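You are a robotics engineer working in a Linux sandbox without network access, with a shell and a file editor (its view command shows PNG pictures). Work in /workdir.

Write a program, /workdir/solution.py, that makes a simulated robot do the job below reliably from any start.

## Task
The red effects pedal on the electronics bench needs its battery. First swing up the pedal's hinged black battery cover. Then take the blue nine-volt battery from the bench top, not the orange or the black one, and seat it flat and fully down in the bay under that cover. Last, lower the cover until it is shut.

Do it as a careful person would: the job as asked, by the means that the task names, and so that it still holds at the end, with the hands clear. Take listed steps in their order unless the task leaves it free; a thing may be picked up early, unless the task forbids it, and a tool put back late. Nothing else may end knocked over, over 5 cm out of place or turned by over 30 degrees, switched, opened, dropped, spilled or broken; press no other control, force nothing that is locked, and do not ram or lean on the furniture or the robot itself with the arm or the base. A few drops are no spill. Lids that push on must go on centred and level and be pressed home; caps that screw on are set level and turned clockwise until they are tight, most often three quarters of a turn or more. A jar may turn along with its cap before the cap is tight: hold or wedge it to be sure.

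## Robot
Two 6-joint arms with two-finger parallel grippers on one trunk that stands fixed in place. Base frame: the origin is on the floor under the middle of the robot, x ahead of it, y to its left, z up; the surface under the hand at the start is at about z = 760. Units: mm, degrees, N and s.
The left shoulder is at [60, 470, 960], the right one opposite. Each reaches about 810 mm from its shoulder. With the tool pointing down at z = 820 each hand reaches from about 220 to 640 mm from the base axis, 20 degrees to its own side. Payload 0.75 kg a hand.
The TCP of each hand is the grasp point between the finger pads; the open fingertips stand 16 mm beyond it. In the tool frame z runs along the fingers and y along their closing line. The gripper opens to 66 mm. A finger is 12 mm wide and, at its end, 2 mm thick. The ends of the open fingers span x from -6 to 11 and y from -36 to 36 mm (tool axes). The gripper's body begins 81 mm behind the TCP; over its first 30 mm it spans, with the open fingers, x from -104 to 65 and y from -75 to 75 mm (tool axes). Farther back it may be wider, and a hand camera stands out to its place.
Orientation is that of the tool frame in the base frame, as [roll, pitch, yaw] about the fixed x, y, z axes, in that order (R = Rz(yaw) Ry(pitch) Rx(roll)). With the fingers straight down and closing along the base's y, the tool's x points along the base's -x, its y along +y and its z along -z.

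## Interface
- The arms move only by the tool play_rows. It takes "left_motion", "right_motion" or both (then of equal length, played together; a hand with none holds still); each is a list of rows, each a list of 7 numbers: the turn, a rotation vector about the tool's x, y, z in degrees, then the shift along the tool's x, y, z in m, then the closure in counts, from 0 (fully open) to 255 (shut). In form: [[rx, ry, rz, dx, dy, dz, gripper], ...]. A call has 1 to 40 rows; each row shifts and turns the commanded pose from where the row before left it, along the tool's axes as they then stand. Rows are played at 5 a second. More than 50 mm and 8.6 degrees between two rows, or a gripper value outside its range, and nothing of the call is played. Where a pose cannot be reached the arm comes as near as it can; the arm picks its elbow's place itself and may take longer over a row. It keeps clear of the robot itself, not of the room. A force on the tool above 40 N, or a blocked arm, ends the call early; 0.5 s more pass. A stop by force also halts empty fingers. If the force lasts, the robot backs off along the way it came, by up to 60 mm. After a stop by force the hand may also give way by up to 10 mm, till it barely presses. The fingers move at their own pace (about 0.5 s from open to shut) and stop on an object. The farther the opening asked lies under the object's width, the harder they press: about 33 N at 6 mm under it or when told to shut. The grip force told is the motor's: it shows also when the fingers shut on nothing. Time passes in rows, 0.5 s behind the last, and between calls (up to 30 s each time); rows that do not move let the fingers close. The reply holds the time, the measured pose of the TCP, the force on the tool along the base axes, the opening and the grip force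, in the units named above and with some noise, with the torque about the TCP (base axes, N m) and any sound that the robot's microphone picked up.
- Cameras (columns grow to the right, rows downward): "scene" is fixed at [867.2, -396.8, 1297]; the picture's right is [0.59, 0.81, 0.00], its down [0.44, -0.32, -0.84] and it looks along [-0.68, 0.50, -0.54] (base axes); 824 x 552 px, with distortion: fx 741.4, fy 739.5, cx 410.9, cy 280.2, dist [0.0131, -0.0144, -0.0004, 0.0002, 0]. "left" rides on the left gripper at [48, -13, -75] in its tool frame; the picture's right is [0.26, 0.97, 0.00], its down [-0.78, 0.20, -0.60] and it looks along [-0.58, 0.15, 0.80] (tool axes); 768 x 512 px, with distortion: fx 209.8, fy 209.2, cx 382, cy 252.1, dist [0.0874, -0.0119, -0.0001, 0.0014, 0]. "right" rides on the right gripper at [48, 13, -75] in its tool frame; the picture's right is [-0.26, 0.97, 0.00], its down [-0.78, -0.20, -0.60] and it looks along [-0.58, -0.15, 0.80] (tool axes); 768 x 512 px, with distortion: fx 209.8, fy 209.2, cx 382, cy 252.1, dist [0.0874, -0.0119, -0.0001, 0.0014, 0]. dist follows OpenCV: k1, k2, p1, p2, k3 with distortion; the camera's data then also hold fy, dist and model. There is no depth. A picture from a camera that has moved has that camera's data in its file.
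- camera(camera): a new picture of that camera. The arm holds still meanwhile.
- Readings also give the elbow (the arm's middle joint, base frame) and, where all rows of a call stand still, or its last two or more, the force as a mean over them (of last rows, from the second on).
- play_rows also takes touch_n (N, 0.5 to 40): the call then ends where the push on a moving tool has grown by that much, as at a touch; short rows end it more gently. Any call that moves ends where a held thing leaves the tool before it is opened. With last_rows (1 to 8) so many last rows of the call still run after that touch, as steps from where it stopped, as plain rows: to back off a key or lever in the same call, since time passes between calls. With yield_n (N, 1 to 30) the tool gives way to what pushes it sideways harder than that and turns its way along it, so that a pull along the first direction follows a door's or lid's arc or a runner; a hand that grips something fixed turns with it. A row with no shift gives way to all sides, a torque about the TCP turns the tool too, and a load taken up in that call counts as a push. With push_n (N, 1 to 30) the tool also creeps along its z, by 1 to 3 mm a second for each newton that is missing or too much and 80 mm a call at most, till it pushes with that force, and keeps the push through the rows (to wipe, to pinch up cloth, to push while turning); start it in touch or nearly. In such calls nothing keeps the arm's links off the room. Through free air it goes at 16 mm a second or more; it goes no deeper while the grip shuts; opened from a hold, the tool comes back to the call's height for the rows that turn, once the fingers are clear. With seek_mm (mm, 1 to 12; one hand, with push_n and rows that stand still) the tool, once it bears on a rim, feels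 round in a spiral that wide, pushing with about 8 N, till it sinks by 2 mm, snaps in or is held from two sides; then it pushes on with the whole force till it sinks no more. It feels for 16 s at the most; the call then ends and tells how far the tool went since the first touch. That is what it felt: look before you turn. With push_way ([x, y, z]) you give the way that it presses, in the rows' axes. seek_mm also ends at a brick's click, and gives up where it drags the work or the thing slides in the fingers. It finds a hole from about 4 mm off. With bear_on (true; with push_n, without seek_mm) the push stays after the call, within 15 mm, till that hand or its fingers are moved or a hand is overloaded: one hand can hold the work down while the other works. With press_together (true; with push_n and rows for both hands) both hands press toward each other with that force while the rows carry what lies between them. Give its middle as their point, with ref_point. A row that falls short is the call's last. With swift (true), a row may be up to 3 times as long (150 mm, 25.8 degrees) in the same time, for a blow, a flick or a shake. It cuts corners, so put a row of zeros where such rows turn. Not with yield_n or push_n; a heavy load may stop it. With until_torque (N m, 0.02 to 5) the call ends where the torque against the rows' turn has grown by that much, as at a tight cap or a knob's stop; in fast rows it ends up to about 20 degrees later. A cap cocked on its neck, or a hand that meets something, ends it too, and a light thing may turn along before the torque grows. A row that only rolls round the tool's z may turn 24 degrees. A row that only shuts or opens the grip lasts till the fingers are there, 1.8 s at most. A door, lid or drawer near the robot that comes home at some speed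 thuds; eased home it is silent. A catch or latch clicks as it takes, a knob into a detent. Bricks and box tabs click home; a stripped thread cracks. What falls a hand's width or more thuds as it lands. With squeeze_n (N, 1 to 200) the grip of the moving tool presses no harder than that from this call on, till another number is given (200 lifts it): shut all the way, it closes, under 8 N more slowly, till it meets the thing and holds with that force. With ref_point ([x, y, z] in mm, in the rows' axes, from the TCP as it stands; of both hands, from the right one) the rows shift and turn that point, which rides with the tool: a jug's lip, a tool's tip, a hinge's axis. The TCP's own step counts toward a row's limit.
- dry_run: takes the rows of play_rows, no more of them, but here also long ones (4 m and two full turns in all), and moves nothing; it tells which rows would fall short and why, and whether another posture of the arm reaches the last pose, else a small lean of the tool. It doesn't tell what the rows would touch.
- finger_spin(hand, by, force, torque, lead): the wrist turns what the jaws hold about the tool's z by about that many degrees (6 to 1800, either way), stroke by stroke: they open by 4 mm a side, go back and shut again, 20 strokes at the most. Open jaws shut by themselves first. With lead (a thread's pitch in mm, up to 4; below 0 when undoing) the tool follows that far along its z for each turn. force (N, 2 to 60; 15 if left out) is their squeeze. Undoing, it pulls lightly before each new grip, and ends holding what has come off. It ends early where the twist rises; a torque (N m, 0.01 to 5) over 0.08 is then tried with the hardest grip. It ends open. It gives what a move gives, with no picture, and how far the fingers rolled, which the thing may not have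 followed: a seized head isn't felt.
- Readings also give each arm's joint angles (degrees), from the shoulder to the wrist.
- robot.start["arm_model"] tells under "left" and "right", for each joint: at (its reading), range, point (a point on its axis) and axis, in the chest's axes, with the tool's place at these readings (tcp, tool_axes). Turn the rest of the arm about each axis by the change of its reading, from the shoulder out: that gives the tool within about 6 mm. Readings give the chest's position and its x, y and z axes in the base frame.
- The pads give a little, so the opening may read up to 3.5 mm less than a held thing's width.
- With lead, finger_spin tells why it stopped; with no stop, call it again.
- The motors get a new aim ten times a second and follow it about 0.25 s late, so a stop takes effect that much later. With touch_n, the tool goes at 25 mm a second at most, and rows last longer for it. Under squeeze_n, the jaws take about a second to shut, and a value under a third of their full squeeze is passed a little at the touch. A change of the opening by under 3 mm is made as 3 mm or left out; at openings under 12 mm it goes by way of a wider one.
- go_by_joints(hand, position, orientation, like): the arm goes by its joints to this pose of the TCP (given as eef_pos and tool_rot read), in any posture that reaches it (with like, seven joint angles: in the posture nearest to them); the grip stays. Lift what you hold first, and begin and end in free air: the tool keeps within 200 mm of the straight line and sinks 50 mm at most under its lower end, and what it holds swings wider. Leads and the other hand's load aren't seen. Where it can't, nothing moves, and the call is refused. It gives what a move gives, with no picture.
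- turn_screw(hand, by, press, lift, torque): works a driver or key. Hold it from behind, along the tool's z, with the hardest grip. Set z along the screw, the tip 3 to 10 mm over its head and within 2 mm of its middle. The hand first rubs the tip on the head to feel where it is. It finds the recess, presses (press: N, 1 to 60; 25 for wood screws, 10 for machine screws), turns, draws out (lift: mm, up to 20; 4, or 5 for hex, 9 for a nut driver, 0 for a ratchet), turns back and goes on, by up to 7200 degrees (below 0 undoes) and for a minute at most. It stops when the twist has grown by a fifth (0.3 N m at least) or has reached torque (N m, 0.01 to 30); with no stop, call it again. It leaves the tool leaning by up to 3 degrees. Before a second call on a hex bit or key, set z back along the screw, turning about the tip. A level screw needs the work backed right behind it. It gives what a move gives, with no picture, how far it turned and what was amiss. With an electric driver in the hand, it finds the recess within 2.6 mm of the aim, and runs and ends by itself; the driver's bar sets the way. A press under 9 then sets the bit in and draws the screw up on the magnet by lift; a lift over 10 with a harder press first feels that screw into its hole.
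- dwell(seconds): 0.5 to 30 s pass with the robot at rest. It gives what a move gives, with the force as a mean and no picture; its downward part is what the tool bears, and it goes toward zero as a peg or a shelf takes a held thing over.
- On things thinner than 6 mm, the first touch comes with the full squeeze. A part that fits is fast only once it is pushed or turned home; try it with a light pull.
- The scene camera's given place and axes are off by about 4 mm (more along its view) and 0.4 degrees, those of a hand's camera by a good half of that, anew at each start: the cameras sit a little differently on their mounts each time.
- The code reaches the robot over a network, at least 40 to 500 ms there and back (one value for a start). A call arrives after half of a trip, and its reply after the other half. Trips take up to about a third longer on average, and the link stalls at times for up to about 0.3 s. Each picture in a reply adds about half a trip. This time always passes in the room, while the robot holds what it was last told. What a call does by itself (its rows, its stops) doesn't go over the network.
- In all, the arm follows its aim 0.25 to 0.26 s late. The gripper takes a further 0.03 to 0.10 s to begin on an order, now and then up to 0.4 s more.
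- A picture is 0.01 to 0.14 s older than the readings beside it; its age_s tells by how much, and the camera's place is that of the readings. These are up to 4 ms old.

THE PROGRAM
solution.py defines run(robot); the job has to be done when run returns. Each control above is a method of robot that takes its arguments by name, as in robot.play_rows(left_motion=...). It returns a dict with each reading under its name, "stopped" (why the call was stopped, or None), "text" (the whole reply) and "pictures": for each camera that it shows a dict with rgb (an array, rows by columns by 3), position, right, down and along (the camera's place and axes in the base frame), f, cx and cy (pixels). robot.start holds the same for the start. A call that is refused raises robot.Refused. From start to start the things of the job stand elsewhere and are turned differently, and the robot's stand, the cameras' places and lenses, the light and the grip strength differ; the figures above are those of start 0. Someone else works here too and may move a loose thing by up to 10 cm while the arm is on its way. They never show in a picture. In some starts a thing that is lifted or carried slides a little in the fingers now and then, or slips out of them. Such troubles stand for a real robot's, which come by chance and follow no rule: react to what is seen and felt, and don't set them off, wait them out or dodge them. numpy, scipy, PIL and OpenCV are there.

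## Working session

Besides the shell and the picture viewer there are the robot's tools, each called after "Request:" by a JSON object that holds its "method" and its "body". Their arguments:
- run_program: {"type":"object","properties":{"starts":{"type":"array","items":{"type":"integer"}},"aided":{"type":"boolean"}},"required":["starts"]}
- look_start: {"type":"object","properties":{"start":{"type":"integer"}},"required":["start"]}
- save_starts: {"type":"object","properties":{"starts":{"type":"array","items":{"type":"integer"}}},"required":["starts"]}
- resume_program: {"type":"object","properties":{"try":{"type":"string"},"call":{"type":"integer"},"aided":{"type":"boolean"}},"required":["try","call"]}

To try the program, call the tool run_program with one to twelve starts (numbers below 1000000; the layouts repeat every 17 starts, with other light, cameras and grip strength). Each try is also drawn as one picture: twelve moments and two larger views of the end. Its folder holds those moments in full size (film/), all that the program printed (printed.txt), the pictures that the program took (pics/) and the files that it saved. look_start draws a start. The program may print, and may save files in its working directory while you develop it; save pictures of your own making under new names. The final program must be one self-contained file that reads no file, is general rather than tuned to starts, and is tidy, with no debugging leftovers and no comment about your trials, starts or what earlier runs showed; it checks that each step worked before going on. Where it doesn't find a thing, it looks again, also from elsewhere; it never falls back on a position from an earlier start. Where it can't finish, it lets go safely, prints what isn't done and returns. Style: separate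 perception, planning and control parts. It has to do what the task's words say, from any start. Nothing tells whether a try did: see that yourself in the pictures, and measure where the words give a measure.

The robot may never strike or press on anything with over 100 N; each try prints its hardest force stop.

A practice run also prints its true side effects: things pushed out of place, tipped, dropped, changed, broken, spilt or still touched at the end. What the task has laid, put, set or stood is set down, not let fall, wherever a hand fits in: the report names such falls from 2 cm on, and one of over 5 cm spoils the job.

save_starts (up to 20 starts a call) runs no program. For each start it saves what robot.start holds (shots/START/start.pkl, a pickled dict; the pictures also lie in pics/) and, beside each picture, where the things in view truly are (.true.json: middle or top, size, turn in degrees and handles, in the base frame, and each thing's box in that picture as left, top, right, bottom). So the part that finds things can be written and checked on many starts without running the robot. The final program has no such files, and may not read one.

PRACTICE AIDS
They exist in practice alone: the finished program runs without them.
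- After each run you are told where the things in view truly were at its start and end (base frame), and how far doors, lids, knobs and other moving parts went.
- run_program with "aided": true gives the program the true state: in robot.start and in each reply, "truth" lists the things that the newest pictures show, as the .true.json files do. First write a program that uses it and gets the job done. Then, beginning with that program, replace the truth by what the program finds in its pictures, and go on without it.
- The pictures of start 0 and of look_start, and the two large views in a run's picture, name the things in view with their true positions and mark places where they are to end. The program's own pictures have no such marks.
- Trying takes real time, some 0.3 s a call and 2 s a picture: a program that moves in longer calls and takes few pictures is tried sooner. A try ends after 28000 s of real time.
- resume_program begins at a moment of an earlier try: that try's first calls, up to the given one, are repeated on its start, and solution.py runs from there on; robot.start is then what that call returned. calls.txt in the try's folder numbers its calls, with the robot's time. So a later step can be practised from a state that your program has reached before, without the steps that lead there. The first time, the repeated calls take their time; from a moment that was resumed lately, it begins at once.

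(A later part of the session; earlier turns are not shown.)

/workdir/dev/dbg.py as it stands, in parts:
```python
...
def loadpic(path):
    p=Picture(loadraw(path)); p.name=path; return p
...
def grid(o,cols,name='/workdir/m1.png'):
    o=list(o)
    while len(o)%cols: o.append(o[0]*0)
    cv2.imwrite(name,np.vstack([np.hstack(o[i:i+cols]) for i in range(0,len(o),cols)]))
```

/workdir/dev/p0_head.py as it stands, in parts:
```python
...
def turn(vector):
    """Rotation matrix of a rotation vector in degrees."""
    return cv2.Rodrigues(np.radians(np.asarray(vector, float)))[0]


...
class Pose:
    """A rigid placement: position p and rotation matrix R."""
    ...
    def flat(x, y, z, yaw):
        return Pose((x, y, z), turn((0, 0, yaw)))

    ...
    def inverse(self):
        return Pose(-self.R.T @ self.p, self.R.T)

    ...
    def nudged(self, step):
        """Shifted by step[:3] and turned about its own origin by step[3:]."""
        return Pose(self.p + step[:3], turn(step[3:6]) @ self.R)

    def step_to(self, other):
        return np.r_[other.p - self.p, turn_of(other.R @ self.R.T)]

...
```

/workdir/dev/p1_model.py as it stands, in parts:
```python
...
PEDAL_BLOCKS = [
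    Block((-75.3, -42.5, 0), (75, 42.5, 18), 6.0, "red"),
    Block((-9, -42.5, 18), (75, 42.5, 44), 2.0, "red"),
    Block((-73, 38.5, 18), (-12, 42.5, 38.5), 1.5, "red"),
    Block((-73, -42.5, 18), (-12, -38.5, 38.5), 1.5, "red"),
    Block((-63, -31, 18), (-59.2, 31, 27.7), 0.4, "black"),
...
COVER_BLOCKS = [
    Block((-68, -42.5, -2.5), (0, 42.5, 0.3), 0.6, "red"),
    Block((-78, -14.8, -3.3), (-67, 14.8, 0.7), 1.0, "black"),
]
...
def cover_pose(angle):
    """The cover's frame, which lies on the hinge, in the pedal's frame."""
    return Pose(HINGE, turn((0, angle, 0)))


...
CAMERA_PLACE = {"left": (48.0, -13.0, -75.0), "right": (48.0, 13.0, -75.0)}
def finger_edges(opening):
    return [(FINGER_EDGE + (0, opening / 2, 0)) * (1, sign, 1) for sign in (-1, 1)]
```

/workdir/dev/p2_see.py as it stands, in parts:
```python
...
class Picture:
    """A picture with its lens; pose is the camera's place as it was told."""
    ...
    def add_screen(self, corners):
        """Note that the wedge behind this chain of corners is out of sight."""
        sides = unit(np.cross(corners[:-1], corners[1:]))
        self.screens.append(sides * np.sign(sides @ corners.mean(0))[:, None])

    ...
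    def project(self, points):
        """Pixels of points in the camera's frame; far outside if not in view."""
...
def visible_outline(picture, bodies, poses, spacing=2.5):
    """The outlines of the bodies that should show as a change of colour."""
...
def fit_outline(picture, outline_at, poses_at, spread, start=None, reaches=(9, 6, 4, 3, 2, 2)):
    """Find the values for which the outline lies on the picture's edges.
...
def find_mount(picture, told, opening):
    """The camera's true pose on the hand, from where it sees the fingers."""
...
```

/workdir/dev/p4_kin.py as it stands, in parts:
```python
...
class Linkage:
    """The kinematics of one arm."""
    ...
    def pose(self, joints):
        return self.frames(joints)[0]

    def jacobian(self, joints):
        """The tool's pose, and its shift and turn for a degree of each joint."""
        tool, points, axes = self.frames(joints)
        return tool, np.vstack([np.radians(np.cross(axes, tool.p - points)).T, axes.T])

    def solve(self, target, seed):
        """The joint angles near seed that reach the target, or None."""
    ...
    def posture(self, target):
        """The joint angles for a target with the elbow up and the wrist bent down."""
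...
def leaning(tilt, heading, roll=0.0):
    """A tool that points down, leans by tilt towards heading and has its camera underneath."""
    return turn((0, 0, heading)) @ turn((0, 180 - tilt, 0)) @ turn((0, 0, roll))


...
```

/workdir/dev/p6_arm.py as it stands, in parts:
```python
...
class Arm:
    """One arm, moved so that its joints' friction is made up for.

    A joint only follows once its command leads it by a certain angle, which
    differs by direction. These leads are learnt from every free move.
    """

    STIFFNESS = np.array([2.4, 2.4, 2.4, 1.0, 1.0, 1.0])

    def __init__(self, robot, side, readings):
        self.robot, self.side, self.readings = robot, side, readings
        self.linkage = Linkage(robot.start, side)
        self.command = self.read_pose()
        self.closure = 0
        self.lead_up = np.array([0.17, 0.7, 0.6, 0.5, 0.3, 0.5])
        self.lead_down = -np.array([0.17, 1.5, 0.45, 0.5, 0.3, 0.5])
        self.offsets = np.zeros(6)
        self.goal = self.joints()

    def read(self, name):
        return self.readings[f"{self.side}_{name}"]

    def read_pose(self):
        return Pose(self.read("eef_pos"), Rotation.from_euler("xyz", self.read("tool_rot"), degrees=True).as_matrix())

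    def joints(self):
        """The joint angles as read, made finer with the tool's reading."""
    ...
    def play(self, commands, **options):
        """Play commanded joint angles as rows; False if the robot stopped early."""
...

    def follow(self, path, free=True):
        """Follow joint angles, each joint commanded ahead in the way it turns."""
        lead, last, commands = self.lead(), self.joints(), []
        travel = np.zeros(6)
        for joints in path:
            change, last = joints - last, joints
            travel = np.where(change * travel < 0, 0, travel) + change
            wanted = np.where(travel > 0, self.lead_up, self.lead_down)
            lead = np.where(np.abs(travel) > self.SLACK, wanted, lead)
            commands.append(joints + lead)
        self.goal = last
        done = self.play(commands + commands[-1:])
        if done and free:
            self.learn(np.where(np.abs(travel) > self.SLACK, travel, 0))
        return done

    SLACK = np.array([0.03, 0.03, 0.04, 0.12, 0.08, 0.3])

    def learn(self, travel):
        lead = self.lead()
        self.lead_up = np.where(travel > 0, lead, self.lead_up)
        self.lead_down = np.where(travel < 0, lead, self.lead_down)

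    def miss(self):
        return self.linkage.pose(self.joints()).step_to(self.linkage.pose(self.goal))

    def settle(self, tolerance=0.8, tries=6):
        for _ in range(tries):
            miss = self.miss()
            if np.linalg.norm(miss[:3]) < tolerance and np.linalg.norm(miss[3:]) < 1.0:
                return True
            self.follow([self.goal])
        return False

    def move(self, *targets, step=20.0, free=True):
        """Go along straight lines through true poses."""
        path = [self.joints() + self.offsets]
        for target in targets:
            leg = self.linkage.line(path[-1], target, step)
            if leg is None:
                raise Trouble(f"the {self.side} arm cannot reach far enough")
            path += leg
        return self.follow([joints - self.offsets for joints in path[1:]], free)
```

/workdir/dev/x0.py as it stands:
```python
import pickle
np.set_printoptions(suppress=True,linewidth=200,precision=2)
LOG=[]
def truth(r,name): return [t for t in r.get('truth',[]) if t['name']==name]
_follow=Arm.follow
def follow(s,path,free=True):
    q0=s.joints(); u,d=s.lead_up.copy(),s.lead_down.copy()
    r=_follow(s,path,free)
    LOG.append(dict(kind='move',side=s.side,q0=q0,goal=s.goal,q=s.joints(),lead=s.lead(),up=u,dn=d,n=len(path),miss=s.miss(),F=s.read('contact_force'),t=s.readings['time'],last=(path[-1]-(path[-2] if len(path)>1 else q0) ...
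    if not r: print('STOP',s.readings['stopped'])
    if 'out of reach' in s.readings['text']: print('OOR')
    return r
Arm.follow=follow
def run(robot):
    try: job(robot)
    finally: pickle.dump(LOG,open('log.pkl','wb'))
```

```bash
cd /workdir/dev; head -c 900 ../runs/008_start5/calls.txt; cat > t.py <<'E'
for f in ('p0_head','p1_model','p2_see','p4_kin','dbg'): exec(open(f+'.py').read())
L=pickle.load(open(f'../runs/007_start5/log.pkl','rb')); K=Linkage(L[0]['start'],'right')
M=[l for l in L if l['kind']=='move' and l['side']=='right']
A=[];b=[]
for l in M:
    J=K.jacobian(l['q'])[1].copy(); J[:3]*=57.3/1000
    G=np.linalg.inv(J).T[:3]
    A.append(np.c_[G*l['lead'],G]); b.append(l['F'])
A=np.vstack(A); b=np.concatenate(b); x=np.linalg.lstsq(A,b,rcond=None)[0]; print(x); r=(b-A@x).reshape(-1,3); print(r.std(0),b.reshape(-1,3).std(0)); print(np.c_[b.reshape(-1,3),r][8:26])
E
python3 t.py
```

```text
1 3.2 s play_rows
2 4.0 s play_rows
3 4.8 s play_rows
4 5.5 s play_rows
5 6.3 s play_rows
6 7.1 s play_rows
7 7.9 s play_rows
8 8.7 s play_rows
9 9.4 s play_rows
10 10.2 s play_rows
11 11.0 s play_rows
12 11.9 s play_rows
13 12.8 s play_rows
14 13.5 s play_rows
15 14.3 s play_rows
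16 15.1 s play_rows
17 15.8 s play_rows
18 16.6 s play_rows
19 17.4 s play_rows
20 18.2 s play_rows
21 18.9 s play_rows
22 19.7 s play_rows
23 20.5 s play_rows
24 21.3 s play_rows
25 22.0 s play_rows
26 22.8 s play_rows
27 23.6 s play_rows
28 24.4 s play_rows
29 25.2 s play_rows
30 25.9 s play_rows
31 26.7 s play_rows
32 27.5 s play_rows
33 28.3 s play_rows
34 29.1 s play_rows
35 29.9 s play_rows
36 30.7 s play_rows
37 31.4 s play_rows
38 32.2 s play_rows
39 33.0 s play_rows
40 33.8 s play_rows
41 34.5 s play_rows
42 35.3 s play_rows
43 36.1 s play_rows
44 36.9 s play_rows
45 37.7 s play_rows
46 38.4 s play_row[-3.44 -2.15 -2.87  0.72  3.65  0.06 -3.08 -0.91 -0.14  4.93  0.81  4.37]
[4.54 6.42 3.27] [10.86 14.28  5.65]
[[ -5.6  -14.2    4.1    3.93  -0.63  -0.21]
 [ -7.9  -18.     4.     1.73  -2.9    1.35]
 [  1.     4.7   -6.5    1.04   1.83   2.54]
 [ 10.    18.    -6.9    0.62  -4.85   0.4 ]
 [  1.5    3.3    6.    -0.45   2.39   5.82]
 [ 11.2   23.8   -7.9    2.08   7.41   2.82]
 [  1.5    6.5   -8.5    1.77   5.2    1.2 ]
 [ -4.9   -9.     4.3    3.96   3.87   2.15]
 [ -7.6  -15.5    4.6    1.13  -2.79   2.25]
 [-10.7  -18.6    5.6   -1.07  -0.79   4.96]
 [ -2.3   -2.9   -7.3   -5.54  -7.93   2.83]
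 [ 10.4   18.5   -8.5   -0.72  -4.24   0.75]
 [ 10.6   22.5   -9.2   -3.81  -2.72   4.53]
 [ 10.4   22.9   -8.4    1.97   7.47   2.77]
 [ -9.7  -19.9    5.     0.49  -5.64   2.91]
 [ -0.4   -1.1   -7.3    0.28   0.04   1.58]
 [ -9.8  -21.6    4.    -6.71 -16.3    4.05]
 [  7.2   17.2   -7.9   -8.01 -10.9    4.95]]
```

```bash
cd /workdir/dev; cat > e8.py <<'E'
def job(robot):
    R=dict(robot.start); a=Arm(robot,'right',R)
    LOG.append(dict(kind='start',start={k:v for k,v in robot.start.items() if k!='pictures'}))
    q0=a.joints(); q1=a.linkage.posture(Pose((470,-10,880),leaning(35,0))); n=12
    a.follow([q0+(q1-q0)*(i+1)/n for i in range(n)])
    c=a.joints()+np.array([0,-.6,.1,0,0,0])
    def put(tag,c,k=1,pic=True):
        a.play([c]*k)
        if pic: robot.camera(camera='right')
        LOG.append(dict(tag=tag,pic=pic,c=c.copy(),q=a.joints(),pose=(a.read_pose().p,a.read_pose().R),F=a.read('contact_force'),T=a.read('wrist_torque'),t=R['time']))
    for i in range(3): put('still',c)
    for i in range(12): put('flip',c+[0,.3*(-1)**i,0,0,0,0])
    for e in (0.002,0.01,0.03,0.1):
        for i in range(6): put(f'e{e}',c+[0,e*(-1)**i,0,0,0,0],pic=False)
    for i in range(6): put('long',c+[0,.3*(-1)**i,0,0,0,0],k=8,pic=False)
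E
cat p0_head.py p1_model.py p2_see.py p4_kin.py p6_arm.py x0.py e8.py > ../solution.py
cat > t.py <<'E'
for f in ('p0_head','p1_model','p2_see','p4_kin','dbg'): exec(open(f+'.py').read())
np.set_printoptions(floatmode='fixed',sign=' ')
run='009_start5'
L=pickle.load(open(f'../runs/{run}/log.pkl','rb')); st=L[0]['start']; L=[l for l in L if 'c' in l]
def rd(st,side): return Pose(st[side+'_eef_pos'],Rotation.from_euler('xyz',st[side+'_tool_rot'],degrees=True).as_matrix())
pic=loadpic(f'../runs/{run}/pics/000_right'); told=rd(st,'right').inverse()@pic.pose; M,ag=find_mount(pic,Pose(CAMERA_PLACE['right'],told.R),66)
names=iter(sorted(p[:-4] for p in glob.glob(f'../runs/{run}/pics/*.png') if '000_' not in p)); T0=Pose(*L[0]['pose']); P=Pose.flat(570,0,760,0); B=[PEDAL_BLOCKS,COVER_BLOCKS]
for l in L:
    s=''
    if l['pic']:
        pic=loadpic(next(names))
        for c in finger_edges(66): pic.add_screen(M.inverse()(c))
        def poses(v): c=(T0.nudged(v)@M).inverse()@P; return [c,c@cover_pose(0)]
        f=fit_outline(pic,lambda Q:visible_outline(pic,B,Q),poses,[8,8,8,4,4,4]); s=f"seen {f.values[:3]} told {(pic.pose@told.inverse()).p-T0.p}"
    print(l['tag'],'read',l['pose'][0]-T0.p,s,'F',l['F'],*([] if s else [l['q']-L[0]['q']]))
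E
```

```text
(no output)
```

Request:
{"method": "run_program", "body": {"starts": [5]}}

```text
start 5: the program ran to its end; ended at 49 s after 61 calls; force stops 0; side effects: none; picture: runs/009_start5/film.png
truly, at the start (base frame, mm): overdrive battery cover middle [521.0, 0.0, 802.0], turned to -0.0 degrees (shut 0.0, open 100.0); nine-volt battery middle [458.0, 15.0, 768.0], turned -73.0 degrees; overdrive battery bay top [527.0, 0.0, 778.0], turned -90.0 degrees; battery tester load button middle [514.0, 210.0, 792.0], slid to -0.0 (shut 0.0, open 3.0); battery tester middle [550.0, 210.0, 779.0], turned -90.0 degrees; nine-volt battery middle [585.0, 110.0, 768.0], turned -82.0 degrees; overdrive footswitch middle [584.0, 0.0, 810.0], slid to -0.0 (shut 0.0, open 3.0); pick punch lever middle [555.0, -270.0, 903.0], turned to -0.0 degrees (shut 0.0, open 50.0); second red patch lead plug middle [510.0, 343.0, 766.0], turned -179.0 degrees; overdrive drive knob middle [616.0, 22.0, 813.0], turned to 67.5 degrees (shut 0.0, open 270.0); overdrive pedal middle [570.0, 0.0, 782.0], turned -90.0 degrees; overdrive level knob middle [616.0, -22.0, 813.0], turned to 135.0 degrees (shut 0.0, open 270.0); second blue patch lead plug middle [580.0, 333.0, 766.0], turned -179.0 degrees; vacuum tube middle [706.0, 140.0, 821.0], turned -90.0 degrees; vacuum tube middle [706.0, 190.0, 821.0], turned -90.0 degrees; vacuum tube middle [706.0, 90.0, 821.0], turned -90.0 degrees
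truly, at the end (base frame, mm): overdrive battery cover middle [521.0, 0.0, 802.0], turned to -0.0 degrees (shut 0.0, open 100.0); nine-volt battery middle [458.0, 15.0, 768.0], turned -73.0 degrees; overdrive battery bay top [527.0, 0.0, 778.0], turned -90.0 degrees; overdrive footswitch middle [584.0, 0.0, 810.0], slid to -0.0 (shut 0.0, open 3.0); overdrive pedal middle [570.0, 0.0, 782.0], turned -90.0 degrees; overdrive level knob middle [616.0, -22.0, 813.0], turned to 135.0 degrees (shut 0.0, open 270.0); overdrive drive knob middle [616.0, 22.0, 813.0], turned to 67.5 degrees (shut 0.0, open 270.0); celluloid strip middle [570.0, -135.0, 762.0], turned -84.0 degrees; celluloid strip middle [570.0, -135.0, 761.0], turned -90.0 degrees; nine-volt battery middle [585.0, 110.0, 768.0], turned -82.0 degrees; battery tester load button middle [514.0, 210.0, 792.0], slid to -0.0 (shut 0.0, open 3.0); battery tester middle [550.0, 210.0, 779.0], turned -90.0 degrees; vacuum tube middle [706.0, 90.0, 821.0], turned -90.0 degrees; pick punch lever middle [555.0, -270.0, 903.0], turned to -0.0 degrees (shut 0.0, open 50.0); wired jack plug middle [710.0, -144.0, 796.0], turned -90.0 degrees; vacuum tube middle [706.0, 140.0, 821.0], turned -90.0 degrees
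truly, parts that move: overdrive battery cover turns from 0 (shut) to 100 (open) degrees: -0 at the start, -0 to -0 on the way, -0 at the end; battery tester load button slides from 0 (shut) to 3 (open) mm: -0 at the start, -0 to -0 on the way, -0 at the end; overdrive footswitch slides from 0 (shut) to 3 (open) mm: -0 at the start, -0 to -0 on the way, -0 at the end; pick punch lever turns from 0 (shut) to 50 (open) degrees: -0 at the start, -0 to -0 on the way, -0 at the end; overdrive drive knob turns from 0 (shut) to 270 (open) degrees: 67.5 at the start, 67.5 to 67.5 on the way, 67.5 at the end; overdrive level knob turns from 0 (shut) to 270 (open) degrees: 135 at the start, 135 to 135 on the way, 135 at the end
```

```bash
cd /workdir/dev; python3 t.py
```

```text
still read [ 0.00  0.00  0.00] seen [ 0.15  0.31  1.26] told [ 0.80  0.29 -0.63] F [1.8, 4.2, -0.5]
still read [-0.10  0.00  0.00] seen [ 0.12  0.15  1.18] told [ 0.78  0.28 -0.67] F [0.7, 1.1, -1.2]
still read [-0.10 -0.10  0.00] seen [ 0.18 -0.03  1.14] told [ 0.77  0.16 -0.68] F [1.0, 2.0, -1.2]
flip read [-0.20 -0.20 -0.10] seen [ 0.10  0.05  1.05] told [ 0.77  0.06 -0.79] F [6.3, 12.0, 2.4]
flip read [-0.20 -0.30 -0.20] seen [ 0.02 -0.18  0.92] told [ 0.66 -0.03 -0.81] F [3.0, 5.3, -2.4]
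flip read [-0.50 -0.40 -0.30] seen [-0.27 -0.00  0.79] told [ 0.37  0.16 -0.70] F [-5.9, -8.5, -1.4]
flip read [-0.60 -0.40 -0.30] seen [-0.32  0.11  0.80] told [ 0.35  0.19 -0.75] F [1.2, 1.3, -2.6]
flip read [-0.50 -0.60 -0.20] seen [-0.20 -0.04  0.89] told [ 0.36 -0.09 -0.60] F [-7.0, -12.1, -1.1]
flip read [-0.50 -0.80 -0.10] seen [-0.21 -0.33  1.00] told [ 0.34 -0.28 -0.53] F [-4.0, -6.1, -1.2]
flip read [-0.80 -0.60 -0.20] seen [-0.49 -0.28  0.92] told [-0.24  0.01 -0.80] F [-7.2, -9.9, -0.6]
flip read [-0.90 -0.80 -0.20] seen [-0.61 -0.34  0.90] told [-0.39 -0.17 -0.78] F [1.1, 1.7, -1.0]
flip read [-1.00 -0.90 -0.10] seen [-0.62 -0.88  1.02] told [-0.00 -0.71 -0.62] F [-9.3, -15.2, -1.4]
flip read [-0.80 -0.70  0.10] seen [-0.43 -0.13  1.22] told [ 0.51  0.08 -0.41] F [2.7, 6.6, -1.0]
flip read [-0.60 -0.30  0.20] seen [-0.23 -0.01  1.43] told [ 0.65  0.28 -0.23] F [0.6, 1.9, -0.4]
flip read [-0.30 -0.50  0.40] seen [-0.04 -0.11  1.50] told [ 0.58  0.02 -0.24] F [1.9, 3.8, -1.2]
e0.002 read [-0.30 -0.40  0.40]  F [5.0, 8.8, 1.2] [-0.03 -0.09  0.03  0.19  0.11 -0.02]
e0.002 read [-0.30 -0.50  0.40]  F [3.6, 7.6, 0.8] [-0.03 -0.10  0.05  0.19  0.11 -0.02]
e0.002 read [-0.40 -0.50  0.30]  F [4.6, 7.7, 1.5] [-0.03 -0.10  0.06  0.19  0.11 -0.01]
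e0.002 read [-0.40 -0.50  0.30]  F [4.5, 7.0, 1.0] [-0.02 -0.08  0.03  0.16  0.16 -0.00]
e0.002 read [-0.40 -0.50  0.20]  F [3.0, 7.0, 1.3] [-0.02 -0.07  0.03  0.16  0.16  0.00]
e0.002 read [-0.40 -0.50  0.20]  F [4.0, 6.8, 0.5] [-0.02 -0.07  0.03  0.16  0.16  0.00]
e0.01 read [-0.40 -0.50  0.20]  F [3.2, 3.7, 1.2] [-0.02 -0.10  0.09  0.14  0.09  0.05]
e0.01 read [-0.50 -0.50  0.10]  F [3.1, 5.1, -0.1] [-0.01 -0.10  0.11  0.14  0.09  0.06]
e0.01 read [-0.50 -0.50  0.10]  F [3.8, 7.0, 0.9] [-0.02 -0.12  0.15  0.16  0.04  0.06]
e0.01 read [-0.50 -0.50  0.10]  F [3.6, 6.5, 0.8] [-0.02 -0.12  0.15  0.16  0.04  0.06]
e0.01 read [-0.50 -0.60  0.00]  F [2.8, 5.3, 0.4] [-0.03 -0.12  0.17  0.16  0.03  0.06]
e0.01 read [-0.50 -0.60  0.00]  F [3.4, 5.7, -0.1] [-0.03 -0.12  0.17  0.16  0.03  0.06]
e0.03 read [-0.60 -0.60  0.00]  F [2.9, 5.4, 0.7] [-0.02 -0.13  0.18  0.16  0.04  0.06]
e0.03 read [-0.60 -0.60  0.00]  F [3.3, 4.0, -1.0] [-0.01 -0.13  0.19  0.13  0.04  0.08]
e0.03 read [-0.60 -0.60  0.00]  F [3.7, 5.8, 0.6] [-0.01 -0.13  0.19  0.13  0.04  0.08]
e0.03 read [-0.60 -0.60 -0.10]  F [3.6, 4.0, -0.1] [-0.01 -0.13  0.22  0.12  0.00  0.09]
e0.03 read [-0.60 -0.60 -0.10]  F [4.5, 5.7, 1.1] [-0.01 -0.13  0.22  0.10 -0.00  0.14]
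e0.03 read [-0.70 -0.60 -0.10]  F [4.0, 5.5, 0.6] [ 0.00 -0.14  0.24  0.10  0.01  0.14]
e0.1 read [-1.10 -1.40  0.00]  F [-10.6, -18.7, -2.4] [ 0.02 -0.14  0.18  0.11  0.36  0.13]
e0.1 read [-1.10 -1.30  0.40]  F [-8.0, -10.1, -0.9] [ 0.03 -0.13  0.07  0.16  0.47 -0.12]
e0.1 read [-0.80 -0.30  0.50]  F [2.2, 4.5, 1.2] [ 0.03 -0.11  0.05  0.16  0.18 -0.12]
e0.1 read [-0.80 -0.30  0.50]  F [1.8, 4.6, 0.3] [ 0.03 -0.11  0.05  0.16  0.18 -0.12]
e0.1 read [-0.80 -0.30  0.50]  F [3.9, 6.8, 1.0] [ 0.03 -0.12  0.08  0.16  0.15 -0.12]
e0.1 read [-0.80 -0.30  0.40]  F [3.2, 6.7, 0.5] [ 0.01 -0.11  0.06  0.21  0.16 -0.15]
long read [-0.50 -0.20  0.70]  F [-6.5, -10.8, -0.8] [ 0.03 -0.11  0.04  0.06  0.13 -0.15]
long read [-0.40 -0.40  1.20]  F [-4.4, -6.5, -2.3] [ 0.02 -0.14 -0.00  0.07  0.23 -0.12]
long read [-0.50 -0.10  1.20]  F [-5.1, -8.0, -0.1] [ 0.01 -0.11 -0.08  0.20  0.24 -0.13]
long read [-0.60 -0.10  1.40]  F [1.9, 2.6, -1.4] [ 0.01 -0.14 -0.08  0.23  0.26 -0.15]
long read [-0.40 -0.30  1.50]  F [0.0, -2.9, 0.7] [ 0.02 -0.15 -0.04  0.10  0.26 -0.09]
long read [-0.50 -0.50  1.40]  F [2.2, 3.2, -1.3] [ 0.03 -0.15 -0.02  0.06  0.31 -0.03]
```

```bash
cd /workdir/dev; cat > t.py <<'E'
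import pickle,numpy as np
np.set_printoptions(suppress=True,linewidth=200,precision=2,floatmode='fixed',sign=' ')
for run in ('007_start3','007_start5','007_start12'):
  L=pickle.load(open(f'../runs/{run}/log.pkl','rb'))
  for side in ('left','right'):
    M=[l for l in L if l['kind']=='move' and l['side']==side]
    lead=np.array([l['lead'] for l in M]); d=np.array([l['q']-l['q0'] for l in M]); n=np.array([l['n'] for l in M])
    thr=np.array([.1,.25,.3,.4,.4,.4])
    up=np.where(d>thr,lead,np.nan); dn=np.where(d<-thr,lead,np.nan)
    u,v=np.nanmean(up,0),np.nanmean(dn,0)
    print(run,side[0],'mid',(u+v)/2,'half',(u-v)/2,'sd',(np.nanstd(up,0)+np.nanstd(dn,0))/2)
L=pickle.load(open(f'../runs/007_start3/log.pkl','rb'))
for l in L:
    if l['kind']=='move' and l['n']>1 and l['side']=='left': print(l['q'].round(0),np.sign(l['last']),l['lead'])
E
python3 t.py
```

```text
007_start3 l mid [ 0.01 -0.61  0.15 -0.33 -0.06  0.22] half [ 0.16  1.02  0.28  0.01  0.20  0.13] sd [ 0.09  0.34  0.26  0.39  0.25  0.45]
007_start3 r mid [ 0.00 -0.53  0.18 -0.16 -0.14  0.05] half [ 0.17  1.14  0.37  0.12  0.14  0.06] sd [ 0.11  0.32  0.30  0.35  0.17  0.46]
007_start5 l mid [-0.02 -0.68  0.15 -0.19 -0.18  0.02] half [ 0.16  1.11  0.32 -0.07  0.14 -0.02] sd [ 0.09  0.27  0.29  0.39  0.28  0.41]
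007_start5 r mid [ 0.00 -0.67  0.04 -0.42 -0.15  0.19] half [ 0.12  1.24  0.35 -0.00  0.13  0.11] sd [ 0.08  0.32  0.38  0.28  0.27  0.31]
007_start12 l mid [ 0.07 -0.33 -0.06 -0.11 -0.17  0.02] half [ 0.07  1.06  0.23  0.00  0.12  0.08] sd [ 0.13  0.37  0.38  0.38  0.27  0.46]
007_start12 r mid [-0.01 -0.59  0.02 -0.02 -0.16 -0.10] half [ 0.14  1.05  0.22 -0.02  0.16  0.09] sd [ 0.14  0.31  0.25  0.37  0.29  0.40]
[ 40.00  -8.00 110.00   0.00  78.00  20.00] [-1.00 -1.00  1.00  1.00 -1.00 -1.00] [-0.21 -1.00  0.62 -0.05 -0.57 -0.34]
[ 58.00  40.00  69.00 -31.00  48.00  59.00] [ 1.00  1.00 -1.00 -1.00 -1.00  1.00] [ 0.10  0.31 -0.19 -0.36 -0.49  0.38]
[ 62.00  49.00  68.00 -52.00  52.00  91.00] [ 1.00  1.00 -1.00 -1.00  1.00  1.00] [ 0.15  0.33 -0.21 -0.23  0.12  0.37]
[ 60.00  49.00  69.00 -65.00  51.00  99.00] [-1.00 -1.00 -1.00 -1.00 -1.00  1.00] [-0.08 -2.09 -0.05 -0.62 -0.24  0.72]
[ 33.00  41.00  82.00  75.00  30.00 -96.00] [-1.00 -1.00  1.00  1.00 -1.00 -1.00] [-0.23 -2.19  0.56  0.14 -0.20 -0.54]
[49.00 38.00 74.00  1.00 42.00 -2.00] [ 1.00 -1.00 -1.00 -1.00  1.00  1.00] [ 0.28 -1.91 -0.38 -0.43  0.04  0.74]
[ 33.00  16.00 112.00   1.00  32.00  -1.00] [-1.00 -1.00  1.00 -1.00 -1.00 -1.00] [-0.27 -1.36  0.04 -0.32  0.07  0.08]
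[ 33.00  20.00 112.00   0.00  28.00  -1.00] [ 1.00  1.00  1.00 -1.00 -1.00  1.00] [ 0.22  0.52  0.36 -1.05 -0.21  0.79]
[ 33.00   7.00 118.00   1.00  35.00  -1.00] [-1.00 -1.00  1.00 -1.00  1.00  1.00] [ 0.06 -1.16  0.07 -1.20  0.51  0.87]
[ 40.00  -8.00 110.00  -1.00  77.00  20.00] [ 1.00 -1.00 -1.00 -1.00  1.00  1.00] [ 0.32 -0.60 -1.02 -0.42  0.66  0.71]
```

```bash
cd /workdir/dev; python3 - <<'E'
s=open('p6_arm.py').read()
a=s.index('    def follow('); b=s.index('    def move(')
s=s[:a]+'''    def follow(self, path, free=True):
        """Follow joint angles, each joint commanded ahead in the way it turns."""
        last, way, commands = self.joints(), np.zeros(6), []
        ahead = np.array(path) - last
        for index, joints in enumerate(path):
            coming = path[min(index + 1, len(path) - 1)] - last
            way = np.where(np.abs(coming) > 0.02, np.sign(coming), way) * (np.ptp(np.vstack([ahead, [0] * 6]), axis=0) > self.JITTER / 2)
            commands.append(joints + self.sag + way * self.BAND)
            last = joints
        self.goal, before = last, self.joints()
        done = self.play(commands + commands[-1:])
        if done and free:
            self.learn(way, before)
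        return done

    def learn(self, way, before):
        """Correct the sag of the joints that were driven, by how they came to rest."""
        seen = self.lead() - way * self.BAND - self.sag
        moved = (self.joints() - before) * way > self.JITTER / 2
        self.sag = self.sag + np.where(moved, 0.4 * seen, 0.3 * way * self.JITTER)

    def miss(self):
        return self.linkage.pose(self.joints()).step_to(self.linkage.pose(self.goal))

    def settle(self, tolerance=1.0, tries=12):
        """Close in on the goal, driving as few and as steady joints as will do."""
        for _ in range(tries):
            miss, joints = self.miss(), self.joints()
            if np.linalg.norm(miss * self.CARE) < tolerance:
                return True
            slopes = self.linkage.jacobian(joints)[1] * self.CARE[:, None]
            risk = (np.linalg.norm(slopes, axis=0) * self.JITTER) ** 2
            options = []
            for chosen in map(np.array, itertools.product((0, 1), repeat=6)):
                change = np.linalg.lstsq(slopes * chosen, miss * self.CARE, rcond=None)[0] * chosen
                options.append((((slopes @ change - miss * self.CARE) ** 2).sum() + self.RISK * risk @ chosen + 1e3 * (not chosen.any()), change))
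            change = min(options, key=lambda option: option[0])[1]
            way = np.sign(change)
            if not self.play([joints + change + self.sag + way * (self.BAND - self.SHY * self.JITTER)]):
                return False
            self.learn(way, joints)
        return False

'''+s[b:]
s=s.replace('''        self.lead_up = np.array([0.17, 0.7, 0.6, 0.5, 0.3, 0.5])
        self.lead_down = -np.array([0.17, 1.5, 0.45, 0.5, 0.3, 0.5])
''','''        self.sag = np.array([0.0, -0.6, 0.1, -0.1, -0.1, 0.0])
''')
s=s.replace('''    STIFFNESS =''','''    BAND = np.array([0.15, 1.15, 0.4, 0.3, 0.22, 0.3])
    JITTER = np.array([0.07, 0.2, 0.25, 0.25, 0.22, 0.25])
    CARE = np.array([1.0, 1.0, 0.8, 0.5, 0.5, 0.5])
    RISK = 0.5
    SHY = 0.3
    STIFFNESS =''')
open('p6_arm.py','w').write(s)
E
cat > sim1.py <<'E'
for f in ('p0_head','p1_model','p2_see','p4_kin','p6_arm','dbg'): exec(open(f+'.py').read())
rng=np.random.default_rng(0)
class Sim:
    def __init__(s):
        s.start=pickle.load(open('../shots/5/start.pkl','rb')); s.K=Linkage(s.start,'right'); s.q=s.K.posture(Pose((480,-30,830),leaning(40,0))); s.c=s.K.pose(s.q); s.last=s.c; s.qc=s.q.copy()
        s.h=np.array([.17,1.25,.5,.45,.3,.4])*rng.uniform(.8,1.2,6); s.b=np.array([0,-.6,.1,-.2,-.1,0])+rng.normal(0,[.03,.2,.1,.2,.1,.2]); s.start={**s.start,**s.rd()}; s.n=0; s.tr=[]
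    def rd(s):
        T=s.K.pose(s.q); return {'right_eef_pos':T.p.round(1),'right_tool_rot':Rotation.from_matrix(T.R).as_euler('xyz',degrees=True).round(1),'right_joint angles':np.insert(s.q,2,0).round(1),'stopped':None}
    def play_rows(s,right_motion):
        s.n+=1
        for r in right_motion:
            for k in (0,1):
                s.c=s.c@Pose(np.array(r[3:6])*500,turn(np.array(r[:3])/2)) if k==0 else e
                if k==0: e=s.c@Pose(turn(np.array(r[:3])/2).T@np.array(r[3:6])*500,turn(np.array(r[:3])/2))
                if np.linalg.norm(s.last.step_to(s.c)*[1,1,1,3,3,3])>1:
                    s.last=s.c; s.qc=s.K.solve(s.c.nudged(rng.normal(0,[.45]*3+[.1]*3)),s.q)
                s.q=np.clip(s.q,s.qc-s.b-s.h,s.qc-s.b+s.h)
        s.tr.append(s.K.pose(s.q).p); return s.rd()
for risk,shy in ((0,0),(.2,0),(.5,0),(.5,.5),(.2,.5),(1,.3),(.2,1)):
    Arm.RISK,Arm.SHY=risk,shy; N=[];E=[];F=[];X=[]
    for t in range(12):
        r=Sim(); a=Arm(r,'right',dict(r.start))
        for k in range(8):
            T=Pose((480,-30,830)+rng.normal(0,6,3),leaning(40,0)); a.move(T,step=5); F.append(np.linalg.norm(a.miss()[:3])); n=r.n; a.settle(.8); N.append(r.n-n); E.append(np.linalg.norm(a.miss()[:3])); X.append(max([0]+[np.linalg.norm(p-T.p) for p in r.tr[n:]]))
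    print(risk,shy,'first',np.percentile(F,[50,95]),'calls',np.mean(N).round(1),'end',np.percentile(E,[50,95,100]),'excursion',np.percentile(X,[50,95]))
E
time python3 sim1.py
```

```text
0 0 first [1.85 4.38] calls 3.4 end [0.53 0.88 1.25] excursion [1.6  4.41]
0.2 0 first [2.1  5.35] calls 2.8 end [0.53 0.79 1.09] excursion [1.05 3.53]
0.5 0 first [1.91 4.39] calls 3.6 end [0.58 0.93 1.08] excursion [0.84 1.86]
0.5 0.5 first [2.01 4.37] calls 5.0 end [0.63 0.92 1.29] excursion [1.05 2.3 ]
0.2 0.5 first [1.53 4.77] calls 3.0 end [0.53 0.83 1.25] excursion [0.93 3.24]
1 0.3 first [1.66 4.81] calls 5.7 end [0.73 1.25 1.55] excursion [1.1  1.96]
0.2 1 first [1.87 6.05] calls 6.0 end [0.65 0.98 1.85] excursion [1.22 4.71]
real	0m18.823s
user	0m18.833s
sys	0m0.160s
```

```bash
cd /workdir/dev; sed -i 's/    RISK = 0.5/    RISK = 0.35/; s/    SHY = 0.3/    SHY = 0.0/' p6_arm.py; cat > t.py <<'E'
for f in ('p0_head','p1_model','p2_see','p4_kin','dbg'): exec(open(f+'.py').read())
o=[]
for run in ('007_start3','007_start5','007_start12'):
    L=pickle.load(open(f'../runs/{run}/log.pkl','rb')); names=sorted(p[:-4] for p in glob.glob(f'../runs/{run}/pics/*.png') if '000_' not in p)
    for l,n in zip([l for l in L if l['kind']=='pic'],names):
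        if l['tag'] in('bat0','bat1','bat2'):
            pic=loadpic(n); b=min([t for t in l['truth'] if t['name']=='nine-volt battery'],key=lambda t:t['centre'][0]); c=pic.project(pic.pose.inverse()(b['centre'])).astype(int)
            im=cv2.getRectSubPix(cv2.imread(n+'.png'),(130,110),tuple(map(float,c))); o.append(cv2.resize((255*(im/255.)**.7).astype(np.uint8),None,fx=3,fy=3,interpolation=cv2.INTER_CUBIC))
for s in range(17):
    pic=Picture(pickle.load(open(f'../shots/{s}/start.pkl','rb'))['pictures']['scene']); T=json.load(open(glob.glob(f'../shots/{s}/pics/*scene.true.json')[0]))['things']
    b=min([t for t in T if t['name']=='nine-volt battery'],key=lambda t:t['centre'][0]); c=pic.project(pic.pose.inverse()(b['centre']))
    if s in (0,1,4,9,11,16): o.append(cv2.resize(cv2.getRectSubPix(cv2.imread(glob.glob(f'../shots/{s}/pics/*scene.png')[0]),(78,66),tuple(map(float,c))),None,fx=5,fy=5,interpolation=cv2.INTER_CUBIC))
grid(o[:20],5)
E
python3 t.py
```

```text
(no output)
```

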